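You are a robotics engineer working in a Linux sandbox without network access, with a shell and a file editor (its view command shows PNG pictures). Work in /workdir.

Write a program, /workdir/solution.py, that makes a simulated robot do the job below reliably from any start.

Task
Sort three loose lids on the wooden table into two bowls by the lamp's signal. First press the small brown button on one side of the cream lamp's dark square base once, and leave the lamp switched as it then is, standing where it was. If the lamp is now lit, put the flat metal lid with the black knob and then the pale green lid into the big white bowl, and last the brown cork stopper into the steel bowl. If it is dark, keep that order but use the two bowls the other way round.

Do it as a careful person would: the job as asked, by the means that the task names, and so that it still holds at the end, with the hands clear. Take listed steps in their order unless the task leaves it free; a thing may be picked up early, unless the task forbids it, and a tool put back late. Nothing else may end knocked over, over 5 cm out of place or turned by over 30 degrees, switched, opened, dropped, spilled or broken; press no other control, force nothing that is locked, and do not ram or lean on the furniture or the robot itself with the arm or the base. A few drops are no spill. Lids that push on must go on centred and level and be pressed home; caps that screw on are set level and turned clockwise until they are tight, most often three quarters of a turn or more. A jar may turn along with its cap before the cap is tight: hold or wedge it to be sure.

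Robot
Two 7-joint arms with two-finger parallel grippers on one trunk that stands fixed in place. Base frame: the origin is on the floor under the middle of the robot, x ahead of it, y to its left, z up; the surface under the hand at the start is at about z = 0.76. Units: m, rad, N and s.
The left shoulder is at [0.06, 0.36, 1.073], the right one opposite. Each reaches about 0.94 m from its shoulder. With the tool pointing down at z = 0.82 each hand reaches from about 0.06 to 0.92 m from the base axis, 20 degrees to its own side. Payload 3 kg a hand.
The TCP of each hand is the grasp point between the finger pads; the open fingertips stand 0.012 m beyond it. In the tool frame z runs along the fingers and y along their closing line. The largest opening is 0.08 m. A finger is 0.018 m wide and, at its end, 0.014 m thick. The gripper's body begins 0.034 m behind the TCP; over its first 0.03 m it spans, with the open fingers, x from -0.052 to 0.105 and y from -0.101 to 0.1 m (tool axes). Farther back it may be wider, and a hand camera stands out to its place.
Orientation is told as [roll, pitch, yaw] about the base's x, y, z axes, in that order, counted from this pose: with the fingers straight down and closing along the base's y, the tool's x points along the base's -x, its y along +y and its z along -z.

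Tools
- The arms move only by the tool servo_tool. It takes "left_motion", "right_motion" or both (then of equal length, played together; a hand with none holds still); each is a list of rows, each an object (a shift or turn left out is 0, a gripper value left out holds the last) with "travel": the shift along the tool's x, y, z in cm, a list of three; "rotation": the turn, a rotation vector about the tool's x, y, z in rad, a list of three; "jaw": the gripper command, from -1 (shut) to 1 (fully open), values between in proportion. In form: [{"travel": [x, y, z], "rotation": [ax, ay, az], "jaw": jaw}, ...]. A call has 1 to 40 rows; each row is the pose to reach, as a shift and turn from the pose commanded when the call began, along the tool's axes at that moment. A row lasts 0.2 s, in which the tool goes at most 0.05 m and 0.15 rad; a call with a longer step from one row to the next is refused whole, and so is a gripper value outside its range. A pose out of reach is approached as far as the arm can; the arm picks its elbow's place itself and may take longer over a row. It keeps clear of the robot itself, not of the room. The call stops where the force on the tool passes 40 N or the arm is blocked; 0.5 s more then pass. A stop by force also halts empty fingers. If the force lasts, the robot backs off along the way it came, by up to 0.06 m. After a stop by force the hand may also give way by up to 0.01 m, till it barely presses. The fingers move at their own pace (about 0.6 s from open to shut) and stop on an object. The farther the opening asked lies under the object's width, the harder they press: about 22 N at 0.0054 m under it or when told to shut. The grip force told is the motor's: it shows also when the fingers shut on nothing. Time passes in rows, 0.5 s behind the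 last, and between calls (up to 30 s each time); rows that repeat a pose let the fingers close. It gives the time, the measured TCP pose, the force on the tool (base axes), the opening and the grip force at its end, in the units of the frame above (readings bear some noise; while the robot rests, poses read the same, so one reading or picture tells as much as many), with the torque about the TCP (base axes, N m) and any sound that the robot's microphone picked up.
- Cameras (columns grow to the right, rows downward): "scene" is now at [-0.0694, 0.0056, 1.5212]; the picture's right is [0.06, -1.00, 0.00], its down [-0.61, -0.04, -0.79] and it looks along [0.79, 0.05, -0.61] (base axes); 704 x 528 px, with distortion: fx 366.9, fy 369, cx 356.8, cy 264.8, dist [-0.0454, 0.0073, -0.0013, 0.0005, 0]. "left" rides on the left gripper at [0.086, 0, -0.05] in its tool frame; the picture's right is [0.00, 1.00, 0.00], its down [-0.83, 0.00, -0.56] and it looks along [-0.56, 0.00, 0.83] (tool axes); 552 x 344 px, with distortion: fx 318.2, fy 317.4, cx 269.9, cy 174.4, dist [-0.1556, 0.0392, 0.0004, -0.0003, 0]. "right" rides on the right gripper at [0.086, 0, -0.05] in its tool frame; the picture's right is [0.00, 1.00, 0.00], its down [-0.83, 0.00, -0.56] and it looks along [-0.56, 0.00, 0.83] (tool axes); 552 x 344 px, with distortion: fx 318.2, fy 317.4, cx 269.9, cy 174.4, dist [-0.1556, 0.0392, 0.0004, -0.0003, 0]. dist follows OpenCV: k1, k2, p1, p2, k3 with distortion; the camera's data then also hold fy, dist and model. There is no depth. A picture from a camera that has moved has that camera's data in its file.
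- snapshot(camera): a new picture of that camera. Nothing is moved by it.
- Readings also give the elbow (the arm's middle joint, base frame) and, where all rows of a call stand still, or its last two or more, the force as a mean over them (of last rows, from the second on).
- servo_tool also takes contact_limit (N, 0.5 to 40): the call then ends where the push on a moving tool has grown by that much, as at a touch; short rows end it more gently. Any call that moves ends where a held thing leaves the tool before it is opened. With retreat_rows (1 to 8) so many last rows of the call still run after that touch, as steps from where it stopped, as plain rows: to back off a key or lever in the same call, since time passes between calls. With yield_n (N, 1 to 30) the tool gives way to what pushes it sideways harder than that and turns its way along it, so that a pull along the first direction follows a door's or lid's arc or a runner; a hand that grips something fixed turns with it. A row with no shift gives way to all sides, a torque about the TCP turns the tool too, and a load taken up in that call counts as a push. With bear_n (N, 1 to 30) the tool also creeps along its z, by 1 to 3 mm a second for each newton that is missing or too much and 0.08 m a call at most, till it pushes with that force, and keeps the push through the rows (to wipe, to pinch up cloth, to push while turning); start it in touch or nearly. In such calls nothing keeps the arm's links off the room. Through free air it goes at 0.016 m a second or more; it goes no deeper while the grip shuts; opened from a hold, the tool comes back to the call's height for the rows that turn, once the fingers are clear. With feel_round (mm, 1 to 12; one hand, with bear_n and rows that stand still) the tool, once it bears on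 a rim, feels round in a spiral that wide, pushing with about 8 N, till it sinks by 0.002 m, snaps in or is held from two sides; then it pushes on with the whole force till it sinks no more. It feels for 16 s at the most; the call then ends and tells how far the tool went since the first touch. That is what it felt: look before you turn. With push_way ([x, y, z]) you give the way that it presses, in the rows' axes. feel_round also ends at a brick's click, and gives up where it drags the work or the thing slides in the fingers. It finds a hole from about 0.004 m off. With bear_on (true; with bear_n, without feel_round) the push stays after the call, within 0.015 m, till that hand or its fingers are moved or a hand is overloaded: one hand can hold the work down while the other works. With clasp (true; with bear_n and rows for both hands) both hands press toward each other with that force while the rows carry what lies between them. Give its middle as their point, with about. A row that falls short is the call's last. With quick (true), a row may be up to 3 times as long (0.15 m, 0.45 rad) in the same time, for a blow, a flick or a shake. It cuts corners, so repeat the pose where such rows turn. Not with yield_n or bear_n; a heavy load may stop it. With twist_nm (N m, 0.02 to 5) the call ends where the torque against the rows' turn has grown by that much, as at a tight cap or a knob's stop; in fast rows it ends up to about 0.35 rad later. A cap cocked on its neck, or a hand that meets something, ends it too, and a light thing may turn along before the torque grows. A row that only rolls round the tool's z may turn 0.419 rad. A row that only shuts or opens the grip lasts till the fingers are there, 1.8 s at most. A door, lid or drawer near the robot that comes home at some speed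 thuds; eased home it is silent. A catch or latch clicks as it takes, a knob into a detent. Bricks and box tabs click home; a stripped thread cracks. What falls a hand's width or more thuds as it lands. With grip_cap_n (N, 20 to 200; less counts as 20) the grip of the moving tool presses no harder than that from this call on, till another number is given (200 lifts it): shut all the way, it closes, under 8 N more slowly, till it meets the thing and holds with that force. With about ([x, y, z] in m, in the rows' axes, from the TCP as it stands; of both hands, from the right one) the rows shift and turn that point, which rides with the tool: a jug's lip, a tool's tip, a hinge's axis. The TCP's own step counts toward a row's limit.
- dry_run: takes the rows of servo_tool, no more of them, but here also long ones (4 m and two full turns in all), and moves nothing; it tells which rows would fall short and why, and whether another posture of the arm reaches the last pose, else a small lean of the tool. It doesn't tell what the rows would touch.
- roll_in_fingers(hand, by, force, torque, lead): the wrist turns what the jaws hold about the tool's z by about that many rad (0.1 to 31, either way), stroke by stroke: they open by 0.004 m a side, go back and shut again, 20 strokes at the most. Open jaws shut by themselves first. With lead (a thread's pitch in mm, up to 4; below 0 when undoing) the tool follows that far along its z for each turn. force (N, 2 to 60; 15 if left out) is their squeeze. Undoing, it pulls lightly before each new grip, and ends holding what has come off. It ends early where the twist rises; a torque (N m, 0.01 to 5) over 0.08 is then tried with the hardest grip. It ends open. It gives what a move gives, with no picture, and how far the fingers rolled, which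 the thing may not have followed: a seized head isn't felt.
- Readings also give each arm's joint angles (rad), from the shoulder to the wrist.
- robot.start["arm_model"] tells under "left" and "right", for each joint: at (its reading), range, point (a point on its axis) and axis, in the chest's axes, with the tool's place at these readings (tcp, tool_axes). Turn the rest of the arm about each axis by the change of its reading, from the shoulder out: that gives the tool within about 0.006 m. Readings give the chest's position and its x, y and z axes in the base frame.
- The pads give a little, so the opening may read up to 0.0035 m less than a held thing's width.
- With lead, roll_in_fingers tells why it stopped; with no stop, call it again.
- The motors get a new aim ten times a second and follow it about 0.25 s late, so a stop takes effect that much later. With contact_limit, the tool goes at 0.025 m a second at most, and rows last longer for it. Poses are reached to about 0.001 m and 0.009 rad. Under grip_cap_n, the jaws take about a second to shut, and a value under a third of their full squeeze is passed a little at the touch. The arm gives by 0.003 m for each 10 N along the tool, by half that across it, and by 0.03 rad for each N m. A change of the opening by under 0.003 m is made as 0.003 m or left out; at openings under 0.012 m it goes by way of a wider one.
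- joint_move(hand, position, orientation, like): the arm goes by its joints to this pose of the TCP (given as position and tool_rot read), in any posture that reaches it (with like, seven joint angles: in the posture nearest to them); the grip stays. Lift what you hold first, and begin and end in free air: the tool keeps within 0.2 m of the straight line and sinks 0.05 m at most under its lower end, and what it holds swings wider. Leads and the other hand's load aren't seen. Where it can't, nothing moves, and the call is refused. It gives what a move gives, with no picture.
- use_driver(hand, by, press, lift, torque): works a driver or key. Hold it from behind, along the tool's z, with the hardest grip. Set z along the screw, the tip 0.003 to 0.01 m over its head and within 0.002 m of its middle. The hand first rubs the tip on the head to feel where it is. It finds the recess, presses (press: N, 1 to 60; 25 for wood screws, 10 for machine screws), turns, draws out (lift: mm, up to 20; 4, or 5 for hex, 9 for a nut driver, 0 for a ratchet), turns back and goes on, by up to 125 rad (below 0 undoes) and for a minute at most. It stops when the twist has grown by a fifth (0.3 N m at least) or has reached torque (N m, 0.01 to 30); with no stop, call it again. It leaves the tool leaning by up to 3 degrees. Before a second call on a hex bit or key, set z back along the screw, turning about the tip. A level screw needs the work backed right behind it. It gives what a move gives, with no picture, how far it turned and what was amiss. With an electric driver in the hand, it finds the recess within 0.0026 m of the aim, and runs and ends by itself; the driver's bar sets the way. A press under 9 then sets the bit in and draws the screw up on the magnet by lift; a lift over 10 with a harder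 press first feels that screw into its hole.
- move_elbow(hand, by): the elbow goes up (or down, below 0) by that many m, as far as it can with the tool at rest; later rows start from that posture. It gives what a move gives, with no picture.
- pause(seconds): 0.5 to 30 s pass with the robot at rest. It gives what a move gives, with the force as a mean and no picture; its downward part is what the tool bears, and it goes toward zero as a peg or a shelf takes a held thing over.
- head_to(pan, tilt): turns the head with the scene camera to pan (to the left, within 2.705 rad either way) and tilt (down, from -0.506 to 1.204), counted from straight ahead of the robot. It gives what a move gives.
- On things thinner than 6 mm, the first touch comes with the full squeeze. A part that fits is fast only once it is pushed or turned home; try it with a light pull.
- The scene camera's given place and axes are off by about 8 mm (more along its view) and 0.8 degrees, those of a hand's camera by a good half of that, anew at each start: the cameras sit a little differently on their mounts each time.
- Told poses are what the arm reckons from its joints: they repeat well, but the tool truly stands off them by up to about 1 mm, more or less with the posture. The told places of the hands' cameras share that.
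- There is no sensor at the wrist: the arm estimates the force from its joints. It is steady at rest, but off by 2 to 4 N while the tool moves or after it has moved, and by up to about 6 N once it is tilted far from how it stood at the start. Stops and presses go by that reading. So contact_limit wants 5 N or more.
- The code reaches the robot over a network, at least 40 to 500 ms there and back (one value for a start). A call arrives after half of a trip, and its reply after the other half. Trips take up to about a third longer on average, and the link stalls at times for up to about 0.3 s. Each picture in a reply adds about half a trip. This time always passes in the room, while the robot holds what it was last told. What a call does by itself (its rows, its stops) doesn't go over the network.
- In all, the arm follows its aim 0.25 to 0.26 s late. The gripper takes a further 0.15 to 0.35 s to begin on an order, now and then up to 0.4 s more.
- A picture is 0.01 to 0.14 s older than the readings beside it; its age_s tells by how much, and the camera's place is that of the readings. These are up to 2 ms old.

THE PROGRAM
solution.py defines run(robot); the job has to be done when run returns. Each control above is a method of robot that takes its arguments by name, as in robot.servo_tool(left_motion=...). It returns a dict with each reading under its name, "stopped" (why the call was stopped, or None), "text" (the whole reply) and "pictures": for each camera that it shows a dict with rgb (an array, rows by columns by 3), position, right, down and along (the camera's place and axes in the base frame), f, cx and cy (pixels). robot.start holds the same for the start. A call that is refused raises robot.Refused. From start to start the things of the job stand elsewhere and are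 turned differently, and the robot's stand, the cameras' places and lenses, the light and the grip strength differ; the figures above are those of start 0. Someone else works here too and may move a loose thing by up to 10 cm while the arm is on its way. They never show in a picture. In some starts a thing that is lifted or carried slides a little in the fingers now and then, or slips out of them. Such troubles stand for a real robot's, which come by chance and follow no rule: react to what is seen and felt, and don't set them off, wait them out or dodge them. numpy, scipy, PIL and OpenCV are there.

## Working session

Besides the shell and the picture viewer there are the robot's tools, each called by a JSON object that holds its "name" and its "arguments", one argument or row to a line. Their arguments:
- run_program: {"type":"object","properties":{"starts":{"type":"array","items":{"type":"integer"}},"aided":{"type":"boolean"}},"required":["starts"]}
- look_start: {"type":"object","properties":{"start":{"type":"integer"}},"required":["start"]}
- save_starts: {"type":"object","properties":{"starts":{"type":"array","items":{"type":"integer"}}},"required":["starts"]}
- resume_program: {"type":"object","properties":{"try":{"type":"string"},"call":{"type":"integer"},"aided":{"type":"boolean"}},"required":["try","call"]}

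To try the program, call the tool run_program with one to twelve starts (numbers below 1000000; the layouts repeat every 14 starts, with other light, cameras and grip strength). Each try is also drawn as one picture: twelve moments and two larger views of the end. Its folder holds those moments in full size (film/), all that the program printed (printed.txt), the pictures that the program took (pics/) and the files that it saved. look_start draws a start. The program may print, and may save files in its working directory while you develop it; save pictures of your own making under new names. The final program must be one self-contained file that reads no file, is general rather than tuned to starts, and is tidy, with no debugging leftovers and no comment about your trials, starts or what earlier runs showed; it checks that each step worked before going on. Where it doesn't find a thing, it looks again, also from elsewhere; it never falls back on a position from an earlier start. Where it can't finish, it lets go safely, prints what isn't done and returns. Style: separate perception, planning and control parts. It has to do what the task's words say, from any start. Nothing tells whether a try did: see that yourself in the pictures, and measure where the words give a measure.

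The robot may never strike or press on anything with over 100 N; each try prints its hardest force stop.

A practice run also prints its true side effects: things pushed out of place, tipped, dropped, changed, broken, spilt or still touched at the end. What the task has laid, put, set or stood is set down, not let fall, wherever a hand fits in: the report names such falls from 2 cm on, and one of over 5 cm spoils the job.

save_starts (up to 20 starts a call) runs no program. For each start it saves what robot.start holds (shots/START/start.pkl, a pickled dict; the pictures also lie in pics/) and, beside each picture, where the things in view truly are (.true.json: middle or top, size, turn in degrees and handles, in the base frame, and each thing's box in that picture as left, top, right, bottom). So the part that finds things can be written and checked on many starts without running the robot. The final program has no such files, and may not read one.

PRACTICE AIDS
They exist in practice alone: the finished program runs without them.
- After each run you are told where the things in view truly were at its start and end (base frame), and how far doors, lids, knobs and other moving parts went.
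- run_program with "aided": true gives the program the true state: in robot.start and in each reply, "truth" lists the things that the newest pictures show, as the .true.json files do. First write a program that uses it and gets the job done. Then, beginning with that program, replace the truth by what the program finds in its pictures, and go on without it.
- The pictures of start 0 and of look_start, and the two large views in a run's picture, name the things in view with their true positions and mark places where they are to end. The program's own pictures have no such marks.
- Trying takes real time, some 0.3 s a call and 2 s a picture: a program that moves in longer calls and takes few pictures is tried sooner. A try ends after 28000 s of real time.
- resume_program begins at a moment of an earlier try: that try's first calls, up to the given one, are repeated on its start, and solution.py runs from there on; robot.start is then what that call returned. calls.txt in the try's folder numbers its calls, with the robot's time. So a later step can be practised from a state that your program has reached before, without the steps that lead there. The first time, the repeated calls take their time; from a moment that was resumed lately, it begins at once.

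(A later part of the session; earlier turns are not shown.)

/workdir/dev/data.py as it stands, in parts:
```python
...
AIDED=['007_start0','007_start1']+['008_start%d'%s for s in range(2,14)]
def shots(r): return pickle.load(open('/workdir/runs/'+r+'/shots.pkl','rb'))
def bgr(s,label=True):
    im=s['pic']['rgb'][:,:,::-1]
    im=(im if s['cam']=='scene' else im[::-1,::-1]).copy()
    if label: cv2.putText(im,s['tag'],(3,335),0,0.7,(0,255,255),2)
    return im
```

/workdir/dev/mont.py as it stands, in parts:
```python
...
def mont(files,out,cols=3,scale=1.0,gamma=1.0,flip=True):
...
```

```bash
cd /workdir && ls && ls dev && cat dev/p1.py dev/p2.py
```

```text
dev
pics
runs
shots
show_truth.py
solution.py
start0
aided.py
base.py
cam.py
data.py
fitgeo.py
mont.py
p1.py
p2.py
t1.py
t2.py
truecal.pkl
util.py
"""Press the lamp's button, read the lamp, and sort three lids into two bowls.

The file has four parts: models (what the things and the hand look like),
perception (finding them in pictures), planning (choosing hand poses) and
control (moving the robot and checking each step). Units are m, rad and N.
"""
import itertools
from dataclasses import dataclass, field, replace
from functools import cached_property

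import cv2
import numpy as np
from scipy.optimize import minimize
from scipy.spatial.transform import Rotation

# ======================================================================
# Models
# ======================================================================

TABLE = 0.76
WORK_AREA = ((0.42, 1.02), (-0.80, 0.65))      # x and y ranges that the arms cover
UP = np.array([0.0, 0.0, 1.0])
FINGERS_DOWN = np.diag([-1.0, 1.0, -1.0])
SIDE = {"right": -1, "left": 1}
FULL_OPENING = 0.08


@dataclass(frozen=True)
class Shape:
    """A round thing, told by its circular edges."""

    name: str
    rings: tuple            # (radius, height) of each edge, the widest first
    floor: float = 0.0      # height of the inner bottom of a bowl
    stubs: tuple = ()       # parts to grip: (end, width, height that fingertips go to)
    fallen: tuple = ()      # tilts at which it can rest, besides upright

    @property
    def radius(self):
        return self.rings[0][0]

    @property
    def height(self):
        return max(height for _, height in self.rings)


METAL_LID = Shape("metal lid", ((0.035, 0.001), (0.0065, 0.017)),
                  stubs=((1, 0.013, 0.0095),), fallen=(2.62, np.pi))
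GREEN_LID = Shape("green lid", ((0.0395, 0.006), (0.009, 0.029), (0.031, 0.0)),
                  stubs=((1, 0.017, 0.0195),), fallen=(2.42, np.pi))
CORK = Shape("cork stopper",
             ((0.030, 0.030), (0.0135, 0.050), (0.030, 0.020), (0.012, 0.034), (0.018, 0.0)),
             stubs=((1, 0.026, 0.036), (-1, 0.039, 0.017)), fallen=(1.03, 1.57, 2.26, np.pi))
WHITE_BOWL = Shape("white bowl", ((0.087, 0.070), (0.040, 0.004)), floor=0.004)
STEEL_BOWL = Shape("steel bowl", ((0.0615, 0.050), (0.036, 0.003)), floor=0.004)
SHADE = Shape("lamp", ((0.070, 0.255), (0.070, 0.060)))
LIDS = (METAL_LID, GREEN_LID, CORK)
BOWLS = (WHITE_BOWL, STEEL_BOWL)

BASE_HALF, BASE_HEIGHT = 0.075, 0.045
BUTTON_HALF, BUTTON_PROUD = 0.007, 0.005


def level(heading):
    """The level unit vector with this heading."""
    return np.array([np.cos(heading), np.sin(heading), 0.0])


def heading_of(vector):
    return np.arctan2(vector[1], vector[0])


def wrapped(angle, around=0.0):
    return (angle - around + np.pi) % (2 * np.pi) - np.pi + around


def flat_distance(a, b):
    return np.linalg.norm((np.asarray(a) - b)[..., :2], axis=-1)


def lattice(*ranges):
    return np.stack(np.meshgrid(*ranges, indexing="ij"), -1).reshape(-1, len(ranges))


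def span(reach, step):
    count = int(round(reach / step))
    return np.arange(-count, count + 1) * step


def spokes(axis, count):
    """Unit vectors spread evenly around an axis."""
    first = np.cross(axis, UP) if abs(axis[2]) < 0.999 else np.cross(axis, level(0))
    first /= np.linalg.norm(first)
    angles = np.linspace(0, 2 * np.pi, count, endpoint=False)[:, None]
    return np.cos(angles) * first + np.sin(angles) * np.cross(axis, first)


@dataclass
class Thing:
    """A shape at its place: the middle of its foot and the way its top points."""

    shape: Shape
    foot: np.ndarray
    axis: np.ndarray = field(default_factory=UP.copy)
    score: float = 0.0

    def on_axis(self, height):
        return self.foot + height * self.axis

    def ring(self, radius, height, count=24):
        return self.on_axis(height) + radius * spokes(self.axis, count)

    @property
    def middle(self):
        return self.on_axis(self.shape.rings[0][1])

    @property
    def hull(self):
        return np.vstack([self.ring(*ring) for ring in self.shape.rings])

    @property
    def upright(self):
        return self.axis[2] > 0.99


@dataclass
class Base:
    """The lamp's square base: the middle of its foot and the heading of one side."""

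    foot: np.ndarray
    heading: float

    @property
    def normals(self):
        return [level(self.heading + k * np.pi / 2) for k in range(4)]


@dataclass
class Pose:
    """A tool pose: turned by yaw about the vertical, then leaned by a level vector."""

    at: np.ndarray
    yaw: float = 0.0
    lean: np.ndarray = field(default_factory=lambda: np.zeros(3))

    @cached_property
    def axes(self):
        turn = Rotation.from_rotvec(np.cross(self.lean, UP)) * Rotation.from_rotvec(self.yaw * UP)
        return turn.as_matrix() @ FINGERS_DOWN

    def shifted(self, shift):
        return replace(self, at=self.at + shift)

    def at_height(self, height):
        return self.shifted(UP * (TABLE + height - self.at[2]))

    def toward(self, other, part):
        return Pose(self.at + part * (other.at - self.at),
                    self.yaw + part * (other.yaw - self.yaw),
                    self.lean + part * (other.lean - self.lean))

    def place(self, tool_points):
        return self.at + np.asarray(tool_points) @ self.axes.T


# ======================================================================
# Perception
# ======================================================================

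def sample(image, u, v):
    """Image values at the pixels (u, v); zero outside the image."""
    values = cv2.remap(image, np.float32(np.atleast_2d(u)), np.float32(np.atleast_2d(v)),
                       cv2.INTER_LINEAR)
    return values.reshape(np.shape(u) + image.shape[2:])


def climb(score, start, steps):
    """The nearest peak of score, and its height."""
    start, steps = np.asarray(start, float), np.asarray(steps, float)
    simplex = np.vstack([np.zeros(len(start)), np.eye(len(start))])
    peak = minimize(lambda x: -score(start + x * steps), simplex[0], method="Nelder-Mead",
                    options={"initial_simplex": simplex, "xatol": 0.05, "fatol": 1e-3})
    return start + peak.x * steps, -peak.fun


class View:
    """A picture without lens distortion, with its camera's pose.

    mount corrects the told pose by a shift in the camera's axes and a roll;
    blockers are clouds of points, in the told camera's axes, that hide the scene.
    """

    MARGIN = 50

    def __init__(self, picture, mount=(0.0, 0.0, 0.0, 0.0), blockers=()):
        self.told_axes = np.column_stack([picture[key] for key in ("right", "down", "along")])
        self.told_position = np.asarray(picture["position"], float)
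        self.remount(mount)
        self.focal = float(picture["f"])
        self.centre = (float(picture["cx"]) + self.MARGIN, float(picture["cy"]) + self.MARGIN)
        lens = np.array([[self.focal, 0, picture["cx"]],
                         [0, picture.get("fy", self.focal), picture["cy"]], [0, 0, 1]])
        ideal = np.array([[self.focal, 0, self.centre[0]],
                          [0, self.focal, self.centre[1]], [0, 0, 1]])
        rows, columns = np.shape(picture["rgb"])[:2]
        u, v = cv2.initUndistortRectifyMap(
            lens, np.asarray(picture.get("dist", np.zeros(5)), float), None, ideal,
            (columns + 2 * self.MARGIN, rows + 2 * self.MARGIN), cv2.CV_32FC1)
        logs = cv2.remap(np.log(np.float32(picture["rgb"]) + 8), u, v, cv2.INTER_LINEAR,
                         borderMode=cv2.BORDER_REPLICATE)
        red, green, blue = cv2.split(logs)
        # The channels are lightness, warmth and greenness.
        self.image = cv2.merge([(red + 2 * green + blue) / 4, red - blue,
                                green - (red + blue) / 2])
        hidden = np.uint8((u < 1) | (v < 1) | (u > columns - 2) | (v > rows - 2))
        for cloud in blockers:
            pixels = np.int32(self.project(self.told_position + cloud @ self.told_axes.T))
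            cv2.fillConvexPoly(hidden, cv2.convexHull(pixels.T.copy()), 1)
        self.clear = np.float32(1 - cv2.dilate(hidden, np.ones((5, 5), np.uint8)))
        self._cache = {}

    def remount(self, mount):
        self.position = self.told_position + self.told_axes @ mount[:3]
        self.axes = self.told_axes @ Rotation.from_rotvec(mount[3] * UP).as_matrix()

    def project(self, points):
        x, y, z = np.moveaxis((points - self.position) @ self.axes, -1, 0)
        z = np.maximum(z, 1e-3)
        return self.focal * x / z + self.centre[0], self.focal * y / z + self.centre[1]

    def sees(self, points):
        return sample(self.clear, *self.project(points)) > 0.5

    def pixel_size(self, point):
        return np.linalg.norm(point - self.position) / self.focal

    def smooth(self, blur):
        if ("smooth", blur) not in self._cache:
            self._cache["smooth", blur] = cv2.GaussianBlur(self.image, (0, 0), blur)
        return self._cache["smooth", blur]

    def colours(self, points):
        """Lightness, warmth and greenness where these points show."""
        return sample(self.smooth(1.0), *self.project(points))

    @cached_property
    def wood(self):
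        """The table's colour in this picture."""
        pixels = self.smooth(2.0)[self.clear > 0][::7]
        warm = (pixels[:, 1] > 0.4) & (abs(pixels[:, 2]) < 0.25)
        return np.median(pixels[warm] if warm.any() else pixels, axis=0)

    def edges(self, blur):
        """The direction of edges as (cos, sin) of twice its angle, nearly free of contrast."""
        blur = 2 ** (round(2 * np.log2(np.clip(blur, 1.0, 8.0))) / 2)
        if ("edges", blur) not in self._cache:
            down, right = np.gradient(self.smooth(blur) * np.float32([1, 0.7, 1]), axis=(0, 1))
            energy = (right ** 2 + down ** 2).sum(2)
            norm = 0.6 * energy + 0.4 * cv2.GaussianBlur(energy, (0, 0), 2.5 * blur)
            norm += np.float32(0.010 / blur) ** 2
            self._cache["edges", blur] = self.clear[..., None] * cv2.merge([
                (down ** 2 - right ** 2).sum(2) / norm, -2 * (right * down).sum(2) / norm,
                self.clear])
        return self._cache["edges", blur]

    def edge_support(self, origins, points, tangents, blur):
        """For an outline put at each origin: its share that lies on edges, and that is in view."""
        near = np.float32((np.atleast_2d(origins) - self.position) @ self.axes)
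        points, tangents = np.float32(points @ self.axes), np.float32(tangents @ self.axes)
        depth = np.maximum(near[:, 2:] + points[:, 2], 1e-3)
        x, y = (near[:, :1] + points[:, 0]) / depth, (near[:, 1:2] + points[:, 1]) / depth
        dx, dy = tangents[:, 0] - x * tangents[:, 2], tangents[:, 1] - y * tangents[:, 2]
        found = sample(self.edges(blur), self.focal * x + self.centre[0],
                       self.focal * y + self.centre[1])
        agreement = found[..., 0] * (dx * dx - dy * dy) + found[..., 1] * 2 * dx * dy
        return (agreement / (dx * dx + dy * dy + 1e-6)).mean(1), found[..., 2].mean(1)

    def step_up(self, dark, bright, most):
        """The mean rise of lightness from the dark points to the bright ones."""
        rise = self.colours(bright)[..., 0] - self.colours(dark)[..., 0]
        return (np.tanh(rise / most) * (self.sees(dark) & self.sees(bright))).mean(-1)


class HandCamera:
    """A hand's camera, whose true place on its mount is measured by the finger pads."""

    def __init__(self, picture, pose):
        view = View(picture)
        self.axes = pose.axes.T @ view.told_axes
        self.position = pose.axes.T @ (view.told_position - pose.at)
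        self.mount = np.zeros(4)

    def calibrate(self, pictures, opening):
        """Fit the dark pads' outline in pictures with different backgrounds."""
        points, outward = [], []
        for side, part in itertools.product((-1, 1), np.linspace(0.1, 0.9, 9)):
            inner = side * opening / 2
            points += [(0.009, inner + side * 0.0088, -0.003 + 0.014 * part),
                       (0.009 - 0.012 * part, inner + side * 0.0077, -0.004),
                       (0.009, inner + side * 0.008 * part, 0.011)]
            outward += [(0, side, 0), (0, side, 0), (0, 0, 1.4)]
        points = (np.array(points) - self.position) @ self.axes
        outward = np.array(outward) @ self.axes
        views = [View(picture) for picture in pictures]

        def contrast(outline, width):
            return np.mean([view.step_up(*(view.position + (outline + way * outward) @ view.axes.T
                                           for way in (-width, width)), 1.0)
                            for view in views], axis=0)

        def fine(mount):
            return contrast(Rotation.from_rotvec(-mount[3] * UP).apply(points - mount[:3]), 0.0004)

        shifts = lattice(span(0.016, 0.001), span(0.016, 0.001), span(0.028, 0.002))
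        scores = np.concatenate([contrast(points - some[:, None], 0.001)
                                 for some in np.array_split(shifts, 8)])
        peaks = [climb(fine, np.append(shifts[k], 0), (0.0007, 0.0007, 0.0015, 0.008))
                 for k in np.argsort(-scores)[:5]]
        mount, score = max(peaks, key=lambda peak: peak[1])
        if score > 0.2:
            self.mount = mount
        return score > 0.2

    def view(self, picture, opening):
        blockers = []
        for side in (-1, 1):
            for profile in (((0.0, 0.012), (0.015, 0.012), (0.0, -0.005), (0.015, -0.005)),
                            ((0.006, -0.004), (0.015, -0.003), (0.013, -0.03), (0.03, -0.03))):
                corners = [(x, side * (opening / 2 + y), z)
                           for y, z in profile for x in (-0.01, 0.01)]
                blockers.append((np.array(corners) - self.position) @ self.axes)
        return View(picture, self.mount, blockers)


# ---------------------------------------------------------------- round things

def outline(thing, eye):
    """The edges of a thing that show from the eye: points from its foot, and tangents."""
    shape, axis = thing.shape, thing.axis
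    eye = eye - thing.foot
    points, tangents = [], []
    for index, (radius, height) in enumerate(shape.rings):
        count = 48 if index == 0 else 10 if shape.floor else int(10 + 24 * radius / shape.radius)
        around = spokes(axis, count)
        ring = height * axis + radius * around
        shown = np.ones(count, bool)
        for other_radius, other_height in shape.rings:
            part = (other_height - height) / (eye @ axis - height + 1e-9)
            if part > 0:
                crossing = ring + part * (eye - ring) - other_height * axis
                through = np.linalg.norm(crossing, axis=1) < other_radius
                shown &= through if shape.floor else ~through
                if abs(other_radius - radius) < 0.002:
                    shown &= ((eye - ring) * around).sum(1) > 0
        points.append(ring[shown])
        tangents.append(np.cross(axis, around)[shown])
    if shape is SHADE:
        for side in (-1, 1):
            flank = shape.radius * level(heading_of(eye) + side * np.pi / 2)
            points.append(flank + np.linspace(shape.rings[1][1], shape.height, 20)[:, None] * UP)
            tangents.append(np.tile(UP, (20, 1)))
    return np.vstack(points), np.vstack(tangents)


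def edge_match(views, thing, shifts, coarseness):
    """How well the thing, moved by each shift, lies on the pictures' edges (at best about 1)."""
    support, in_view = np.zeros((2, len(shifts)))
    for view in views:
        blur = coarseness * thing.shape.radius / view.pixel_size(thing.middle)
        share, seen = view.edge_support(thing.foot + shifts, *outline(thing, view.position), blur)
        support += share
        in_view += seen
    return support / np.maximum(in_view, 0.7 if len(views) == 1 else 1.0)


def colour_features(view, thing):
    """Colours of the thing's broad face and of its knob, or None where they don't show."""
    radius, height = thing.shape.rings[0]
    if thing.shape is SHADE:
        face = np.vstack([thing.ring(0.03, h) for h in (0.12, 0.16, 0.2)])
    else:
        parts = (0.2, 0.4, 0.6, 0.8) if thing.shape.floor else (0.55, 0.7, 0.85)
        face = np.vstack([thing.ring(radius * part, height) for part in parts])
    seen = view.sees(face)
    if seen.mean() < 0.4:
        return None
    knob = thing.ring(0.002, thing.shape.rings[1][1] - 0.002, 6)
    offset = view.wood * (1, 0, 0)
    scale = (1, max(view.wood[1], 0.4), 1)
    return (view.colours(face)[seen] - offset) / scale, (view.colours(knob) - offset) / scale


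def sharpened(views, thing, free=False):
    """The thing moved to where it fits best; if free, it may also rise and tilt."""
    across = spokes(thing.axis, 4)[:2]

    def moved(x):
        if not free:
            return replace(thing, foot=thing.foot + np.append(x, 0))
        axis = thing.axis + x[3:] @ across
        axis /= np.linalg.norm(axis)
        return replace(thing, foot=thing.middle + x[:3] - thing.shape.rings[0][1] * axis, axis=axis)

    steps = np.array([0.002, 0.002, 0.002, 0.12, 0.12] if free else [0.002, 0.002])
    best = 0 * steps
    for coarseness, size in ((0.05, 1.0), (0.02, 0.4)):
        best, score = climb(lambda x: edge_match(views, moved(x), np.zeros((1, 3)), coarseness)[0],
                            best, size * steps)
    return replace(moved(best), score=score)


def candidates(views, guesses, reach, count, free=False):
    """The best few distinct fits within reach (along x and y) of the guesses."""
    step = guesses[0].shape.radius / 11
    shifts = lattice(span(reach, step), span(reach, step), [0.0])
    peaks = []
    for guess in guesses:
        useful = [view for view in views
                  if view.sees(guess.ring(guess.shape.radius, guess.shape.rings[0][1])).any()]
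        scores = edge_match(useful, guess, shifts, 0.05)
        for _ in range(2):
            best = np.argmax(scores)
            peaks.append(replace(guess, foot=guess.foot + shifts[best], score=scores[best]))
            scores[flat_distance(shifts, shifts[best]) < 4 * step] = -1
    distinct = []
    for peak in sorted(peaks, key=lambda peak: -peak.score):
        if len(distinct) < count and all(flat_distance(peak.middle, other.middle) > 3 * step
                                         or peak.axis @ other.axis < 0.85 for other in distinct):
            distinct.append(peak)
    return [sharpened(views, peak, free) for peak in distinct]
```

```bash
cd /workdir && cat dev/aided.py dev/util.py dev/data.py dev/t2.py dev/mont.py
```

```text
import builtins, pickle, itertools
from dataclasses import dataclass, replace
import numpy as np, cv2
from scipy.spatial.transform import Rotation as Rot
LOG=open('log.txt','w')
def print(*a): builtins.print(*a,file=LOG,flush=True)
TABLE=0.76
DOWN=np.diag([-1.,1.,-1.]); UP=np.array([0,0,1.])
SIDE={'left':1,'right':-1}
def shoulder(h): return np.array([0.06,0.36*SIDE[h],1.073])
@dataclass
class Pose:
    at: np.ndarray
    yaw: float=0.
    lean: tuple=(0.,0.)
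    @property
    def axes(s): return (Rot.from_rotvec([s.lean[1],-s.lean[0],0])*Rot.from_rotvec([0,0,s.yaw])).as_matrix()@DOWN
    def shifted(s,d): return replace(s,at=np.asarray(s.at)+d)
    def at_height(s,z): return replace(s,at=np.array([s.at[0],s.at[1],z]))
    def vec(s): return np.r_[s.at,s.yaw,s.lean]
def unit(a): return np.array([np.cos(a),np.sin(a)])
def bearing(h,p): d=np.asarray(p)[:2]-shoulder(h)[:2]; return np.arctan2(d[1],d[0])
def wrist(h,pose):
    z=pose.axes[:,2]; top=pose.at-0.207*z; out=top-shoulder(h); out-=z*(out@z)
    return top-0.088*out/np.linalg.norm(out)
def stretch(h,pose): return np.linalg.norm(wrist(h,pose)-shoulder(h))
def box(lo,hi,step=0.012):
    return np.array(list(itertools.product(*[np.linspace(a,b,int(np.ceil((b-a)/step))+1) for a,b in zip(lo,hi)])))
HAND=np.vstack([box((-.02,-.1,-.034),(.02,.1,-.034),0.008),box((-.026,-.1,-.11),(.026,.1,-.06),.03),box((-.052,-.017,-.045),(-.02,.017,-.045),.008),box((.076,-.013,-.058),(.11,.013,-.046))])
BOWL={'noodle bowl':(0.09,0.071,0.04,0.004),'steel weighing bowl':(0.062,0.051,0.035,0.004)}
LID={'phin lid':(0.035,0.018,0.010,0.013),'teapot lid':(0.039,0.035,0.0195,0.018),'flask cork':(0.03,0.05,0.036,0.026)}
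def clearance(pose,T,skip):
    P=pose.at+HAND@pose.axes.T; z=P[:,2]-TABLE; best=z.min()
    for n,o in T.items():
        if n==skip: continue
        r=np.linalg.norm(P[:,:2]-o['centre'][:2],axis=1)
        if n in BOWL:
            R,H,r0,_=BOWL[n]; a=np.array([r0+.01,0]); e=np.array([R-.003,H])-a; q=np.c_[r,z]-a
            d=np.linalg.norm(q-np.clip(q@e/(e@e),0,1)[:,None]*e,axis=1)-0.001
        elif n in LID or 'rechargeable' in n:
            R,H=LID[n][:2] if n in LID else (0.075,0.255)
            d=np.hypot(np.maximum(r-R,0),np.maximum(z-H,0))
        else: continue
        best=min(best,d.min())
    return best
def tip_drop(lean): return 0.012*np.cos(lean)+0.009*np.sin(lean)
def plan(name,bowl,T):
    best=None
    src=np.array(T[name]['centre'][:2]); dst=np.array(T[bowl]['centre'][:2])
    floor=BOWL[bowl][3]+(0.016 if name=='teapot lid' else 0)
    for h in SIDE:
        for lean in np.radians([0,8,16,24,30,36,42]):
            z=TABLE+LID[name][2]+tip_drop(lean)
            for spin in np.radians(np.arange(-90,181,15) if lean<0.2 else [0,180] if lean<0.3 else [180])*-SIDE[h]:
                mk=lambda p,z:Pose(np.r_[p,z],bearing(h,p)+spin,lean*unit(bearing(h,p)))
                g=mk(src,z); p=mk(dst,z+floor)
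                if max(stretch(h,g),stretch(h,p))>0.712: continue
                cg=clearance(g,T,name)
                if cg<0.004: continue
                gap=0.04
                while gap>0 and clearance(p.shifted(UP*(gap-0.001)),T,name)>0.002: gap-=0.001
                cost=gap*50+lean+abs(spin)*0.1+max(0,0.025-cg)*40+(h=='left')*0.15
                if best is None or cost<best[0]: best=(cost,h,g,p.shifted(UP*gap),gap,cg)
    print('plan',name,best)
    return best[1:5]
class Bot:
    def __init__(s,robot): s.r=robot; s.last=robot.start; s.T={}; s.shots=[]; s.tr(robot.start)
    def tr(s,rep):
        t=rep['truth']; t=t if isinstance(t,list) else t['things']
        for o in t:
            old=s.T.get(o['name'])
            if old and (o['name'] in LID or o['name'] in BOWL or 'lamp' in o['name']) and np.linalg.norm(np.subtract(old['centre'],o['centre']))>0.002: print('   moved',o['name'],old['centre'],'->',o['centre'],'tilt',o.get('tilt'),o.get('foot_top_z'))
            s.T[o['name']]=o
        return t
    def note(s,rep):
        if 'left_position' in rep: s.last=rep
        if rep.get('heard'): print('   HEARD',rep['heard'])
        return rep
    def raw(s,h): return np.array(s.last[h+'_position']),Rot.from_euler('xyz',s.last[h+'_tool_rot']).as_matrix()@DOWN
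    def pose(s,h):
        p,R=s.raw(h); z=R[:,2]; n=np.hypot(z[0],z[1]); lean=z[:2]*np.arctan2(n,-z[2])/max(n,1e-9)
        f=Pose(p,0,lean).axes.T@R; yaw=-np.arctan2(f[1,0],f[0,0])
        g=bearing(h,p)+SIDE[h]*s.last[h+'_joint angles'][6]
        return Pose(p,yaw+2*np.pi*np.round((g-yaw)/2/np.pi),lean)
    def move(s,h,*way,jaw=None,step=0.04,**kw):
        cur=s.pose(h); poses=[]
        for w in way:
            while w.at[2]>0.93 and stretch(h,w)>0.70: w=w.shifted(np.r_[-0.005*unit(bearing(h,w.at)),0])
            a,b=cur.vec(),w.vec(); d=b-a
            n=int(max(1,np.ceil(np.linalg.norm(d[:3])/step),np.ceil(np.linalg.norm(d[3:])/0.125)))
            poses+=[Pose(v[:3],v[3],v[4:]) for v in (a+d*(i+1)/n for i in range(n))]; cur=w
        for k in range(0,len(poses),40):
            p0,Ra=s.raw(h)
            rows=[dict(travel=(Ra.T@(q.at-p0)*100).tolist(),rotation=Rot.from_matrix(Ra.T@q.axes).as_rotvec().tolist(),**({} if jaw is None else {'jaw':jaw})) for q in poses[k:k+40]]
            rep=s.note(s.r.servo_tool(**{h+'_motion':rows},**kw))
            if rep['stopped']:break
        e=s.pose(h).vec()-cur.vec()
        print(h,'t',rep['time'],'to',np.round(cur.vec(),3).tolist(),'err',np.round(e[:3]*1000,1).tolist(),round(np.linalg.norm(e[3:]),3),rep[h+'_wrist_force'],rep[h+'_gripper_width'],rep[h+'_finger_force'],(rep['stopped'] or '')[:130])
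        return rep
    def jaw(s,h,j,**kw):
        rep=s.note(s.r.servo_tool(**{h+'_motion':[{'jaw':j}]*2},**kw)); print(h,'jaw',round(j,2),rep[h+'_gripper_width'],rep[h+'_finger_force'],rep['stopped']); return rep
    def snap(s,c,tag):
        rep=s.r.snapshot(camera=c); t=s.tr(rep)
        s.shots.append(dict(tag=tag,cam=c,pic=rep['pictures'][c],truth=t,all=dict(s.T),read={k:v for k,v in s.last.items() if k not in('pictures','truth','text')}))
PARK={h:Pose(np.array([0.3,0.62*SIDE[h],1.1])) for h in SIDE}
def run(robot):
    b=Bot(robot)
    try: job(b,robot)
    finally: pickle.dump(b.shots,open('shots.pkl','wb'))
def job(b,robot):
    T=b.T
    for h in SIDE: b.move(h,PARK[h]); b.snap(h,'park')
    b.note(robot.head_to(pan=-0.1,tilt=0.72)); b.snap('scene','survey')
    b.move('right',Pose(np.array([0.55,-0.3,1.08]))); b.snap('right','over'); b.move('right',PARK['right'])
    bt=np.array(T['night lamp button']['handles'][0])
    b.move('left',Pose(bt+[-0.15,0.04,0.3])); b.snap('left','over')
    b.move('left',Pose(bt+[-0.11,0.04,0.10],0,(0.45,0))); b.snap('left','lamp1')
    bt=np.array(T['night lamp button']['handles'][0])
    a=np.radians(10); P=Pose(bt,a,np.radians(34)*unit(a)); P=P.shifted(-P.axes@[-0.009,-0.050,0.012])
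    b.move('left',P.shifted([-0.05,0,0.035])); b.snap('left','lamp2')
    b.move('left',P.shifted([-0.02,0,0.0]),P.shifted([-0.006,0,0.0]),step=0.01)
    for k in range(12):
        rep=b.note(robot.servo_tool(left_motion=[dict(travel=(P.axes.T@[0.15,0,0]).tolist())]))
        print('step',np.round((rep['left_position']-P.at)*1000,1).tolist(),rep['left_wrist_force'])
        if rep.get('heard'): break
    b.move('left',P.shifted([-0.02,0,0.0]),P.shifted([-0.05,0,0.035]),step=0.02); b.snap('left','lamp3')
    b.move('left',Pose(bt+[-0.17,0.04,0.2]),PARK['left']); b.snap('scene','lit')
    for name,bowl in (('phin lid','noodle bowl'),('teapot lid','noodle bowl'),('flask cork','steel weighing bowl')):
      for attempt in range(4):
        h,g,p,gap=plan(name,bowl,T); c0=np.array(T[name]['centre'])
        b.move(h,g.at_height(1.05),g.at_height(TABLE+0.2),jaw=1); b.snap(h,'high '+name)
        if np.linalg.norm(T[name]['centre']-c0)<0.003:
            b.move(h,g.shifted(UP*0.08)); b.snap(h,'low '+name)
        if np.linalg.norm(T[name]['centre']-c0)>0.003: b.move(h,g.at_height(1.05),PARK[h]); continue
        j=(LID[name][3]+0.022)/0.04-1
        b.move(h,g.shifted(UP*0.02),jaw=j,step=0.02); b.snap(h,'near '+name)
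        b.move(h,g,step=0.004,contact_limit=7)
        rep=b.jaw(h,-1)
        z=g.at[2]+0.11
        ok=lambda r:r[h+'_gripper_width']>0.004 and not r['stopped']
        if ok(rep): rep=b.move(h,g.at_height(z),step=0.02); b.snap(h,'lift '+name)
        if ok(rep): rep=b.move(h,p.at_height(z),step=0.03); b.snap(h,'hover '+name)
        if ok(rep):
            p.at[:2]=T[bowl]['centre'][:2]
            rep=b.move(h,p.at_height(z),p.shifted(UP*0.02),step=0.02)
        done=False
        if ok(rep):
            rep=b.move(h,p,step=0.002,contact_limit=6); b.snap(h,'set '+name); done=True
            b.jaw(h,(LID[name][3]+0.014)/0.04-1)
        q=b.pose(h)
        b.move(h,q.shifted(UP*0.05),step=0.02)
        b.move(h,q.at_height(TABLE+0.22),jaw=1); b.snap(h,('check ' if done else 'lost ')+name)
        b.move(h,q.at_height(1.1),PARK[h]); b.snap('scene','after '+name)
        print('RESULT',name,done,T[name]['centre'],T[name]['tilt'])
        if np.linalg.norm(np.subtract(T[name]['centre'],T[bowl]['centre'])[:2])<0.05 or T[name]['tilt']>20: break
from data import *
import os
exec(open('/workdir/dev/p1.py').read()+open('/workdir/dev/p2.py').read())
NAME={'phin lid':METAL_LID,'teapot lid':GREEN_LID,'flask cork':CORK,'noodle bowl':WHITE_BOWL,'steel weighing bowl':STEEL_BOWL,'rechargeable night lamp':SHADE}
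class RP:
    def __init__(s,rd,h): s.at=np.array(rd[h+'_position']); s.axes=Rotation.from_euler('xyz',rd[h+'_tool_rot']).as_matrix()@FINGERS_DOWN
def load(r):
    S=shots(r); st=pickle.load(open('/workdir/shots/%s/start.pkl'%r.split('start')[1],'rb')); C={}
    for h in SIDE:
        C[h]=HandCamera(st['pictures'][h],RP(st,h)); f=f'/tmp/cal_{r}_{h}.npy'
        if os.path.exists(f): C[h].mount=np.load(f)
        else:
            assert C[h].calibrate([st['pictures'][h]]+[s['pic'] for s in S if s['cam']==h and s['tag']=='park'],0.08); np.save(f,C[h].mount)
    for s in S:
        s['view']=(lambda s=s:View(s['pic']) if s['cam']=='scene' else C[s['cam']].view(s['pic'],s['read'][s['cam']+'_gripper_width']))
    return S,C,st
def true(s,n):
    if n not in s['all']: return Thing(SHADE,np.array(s['all']['night lamp button']['centre'])*[1,1,0]+[.078,.04,.76])
    o=s['all'][n]; return Thing(NAME[n],np.r_[o['centre'][:2],o['foot_top_z'][0]])
import pickle,glob,numpy as np,cv2
AIDED=['007_start0','007_start1']+['008_start%d'%s for s in range(2,14)]
def shots(r): return pickle.load(open('/workdir/runs/'+r+'/shots.pkl','rb'))
def bgr(s,label=True):
    im=s['pic']['rgb'][:,:,::-1]
    im=(im if s['cam']=='scene' else im[::-1,::-1]).copy()
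    if label: cv2.putText(im,s['tag'],(3,335),0,0.7,(0,255,255),2)
    return im
from util import *
import time
TC=pickle.load(open('truecal.pkl','rb'))
acc={n:[] for n in NAME}
for r,m in zip(AIDED,TC):
    t=time.time();S,C,st=load(r); c=C['right']; A=c.axes; mf=c.mount
    tip=A.T@(np.array([0,0,.01])-c.position); pc=Rotation.from_rotvec(m[3:6]).inv().apply(tip-m[:3])
    print(r,np.round(A@(Rotation.from_rotvec(mf[3]*UP).apply(pc)+mf[:3]-tip)*1e3,1),round(np.degrees(mf[3]-m[5]),2),np.round(C['left'].mount*1e3,1),round(time.time()-t,1))
    for s in S:
        for n in NAME:
            if s['tag'] in('low '+n,'near '+n) or (n=='noodle bowl' and s['tag'] in('hover phin lid','check phin lid','high phin lid','over')) or (n[:5]=='steel' and s['tag'] in('hover flask cork','lift flask cork','over')) or (n[:4]=='rech' and s['cam']=='left' and s['tag'] in ('over','lamp1','lamp2')):
                v=s['view']();th=true(s,n); U=spokes(UP,48); zs=np.arange(-.004,.08,.0005); rs=np.arange(.004,.095,.0005)
                acc[n].append([v.edge_support(th.foot+zs[:,None]*UP,U*rr,np.cross(UP,U),1.0)[0] for rr in rs])
from scipy.ndimage import maximum_filter
for n,a in acc.items():
    a=np.mean(a,0); pk=np.argwhere((a==maximum_filter(a,7))&(a>.25*a.max())); pk=sorted(pk,key=lambda p:-a[tuple(p)])[:6]
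    print(n,[(round(float(rs[i]),4),round(float(zs[j]),4),round(float(a[i,j]),2)) for i,j in pk])
import sys,cv2,numpy as np,os
def mont(files,out,cols=3,scale=1.0,gamma=1.0,flip=True):
    ims=[]
    for f in files:
        im=cv2.imread(f) if isinstance(f,str) else f
        if flip and im.shape[0]==344: im=im[::-1,::-1].copy()
        im=(255*(im/255.)**gamma).astype(np.uint8)
        im=cv2.resize(im,None,fx=scale,fy=scale,interpolation=cv2.INTER_CUBIC if scale>1 else cv2.INTER_AREA)
        if isinstance(f,str): cv2.putText(im,f.replace('runs/','').replace('pics/','')[:-4],(3,12),0,0.42,(0,255,255),1)
        ims.append(im)
    H=max(i.shape[0] for i in ims);W=max(i.shape[1] for i in ims)
    n=-(-len(ims)//cols);o=np.zeros((n*H,cols*W,3),np.uint8)
    for k,i in enumerate(ims): o[k//cols*H:k//cols*H+i.shape[0],k%cols*W:k%cols*W+i.shape[1]]=i
    cv2.imwrite(out,o)
if __name__=='__main__':
    mont(sys.argv[4:],'/workdir/pics/z.png',int(sys.argv[1]),float(sys.argv[2]),float(sys.argv[3]))
```

```bash
cd /workdir/dev && python3 - <<'E'
from data import *
from mont import mont
ims=[bgr([s for s in shots(r) if s['tag']=='survey'][0]) for r in AIDED]
mont([i[60:330,90:640] for i in ims[:12]],'/workdir/pics/z.png',3,1.1,0.8)
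S=shots(AIDED[3])
mont([bgr(s) for s in S if s['cam']!='scene'],'/workdir/pics/z2.png',5,0.65,0.8,flip=False)
E
cat base.py | head -60; ls ../runs; ls ../runs/008_start2
```

```text
import numpy as np, cv2, pickle
from scipy.spatial.transform import Rotation as Rot
R0=np.diag([-1.,1.,-1.])
def tool_rot(yaw=0.,tilt=0.,spin=0.):
    """fingers lean by tilt toward heading yaw; spin about own axis"""
    return Rot.from_euler('ZYZ',[yaw,-tilt,spin]).as_matrix()@R0
class Bot:
    def __init__(s,robot):
        s.r=robot; s.last=robot.start
    def note(s,rep):
        if 'left_position' in rep: s.last=rep
        return rep
    def pose(s,h):
        return np.array(s.last[h+'_position']),Rot.from_euler('xyz',s.last[h+'_tool_rot']).as_matrix()@R0
    def move(s,h,p=None,R=None,jaw=None,step=0.04,**kw):
        for _ in range(4):
            p0,Ra=s.pose(h)
            if p is None:p=p0
            if R is None:R=Ra
            d=Ra.T@(np.array(p)-p0); w=Rot.from_matrix(Ra.T@R).as_rotvec()
            n=int(max(1,np.ceil(np.linalg.norm(d)/step),np.ceil(np.linalg.norm(w)/0.14)))
            rows=[dict(travel=(d*100*(i+1)/n).tolist(),rotation=(w*(i+1)/n).tolist()) for i in range(min(n,40))]
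            if jaw is not None:
                for r in rows:r['jaw']=jaw
            rep=s.note(s.r.servo_tool(**{h+'_motion':rows},**kw))
            if n<=40 or rep['stopped']:break
        p1,R1=s.pose(h)
        print(h,'t',rep['time'],'to',np.round(p,4),'err',np.round(p1-p,4),round(Rot.from_matrix(R1.T@R).magnitude(),4),rep['stopped'],rep[h+'_wrist_force'],rep[h+'_gripper_width'],rep[h+'_joint angles'],list(rep.get('pictures',{})))
        return rep
    def snap(s,c):
        return s.note(s.r.snapshot(camera=c))
def truth(rep):
    t=rep['truth']; t=t if isinstance(t,list) else t['things']
    return {o['name']:o for o in t}
002_start6
003_start0
004_start0
005_start0
005_start3
006_start0
007_start0
007_start1
008_start10
008_start11
008_start12
008_start13
008_start2
008_start3
008_start4
008_start5
008_start6
008_start7
008_start8
008_start9
calls.txt
film
film.png
log.txt
pics
printed.txt
shots.pkl
solution.py
```

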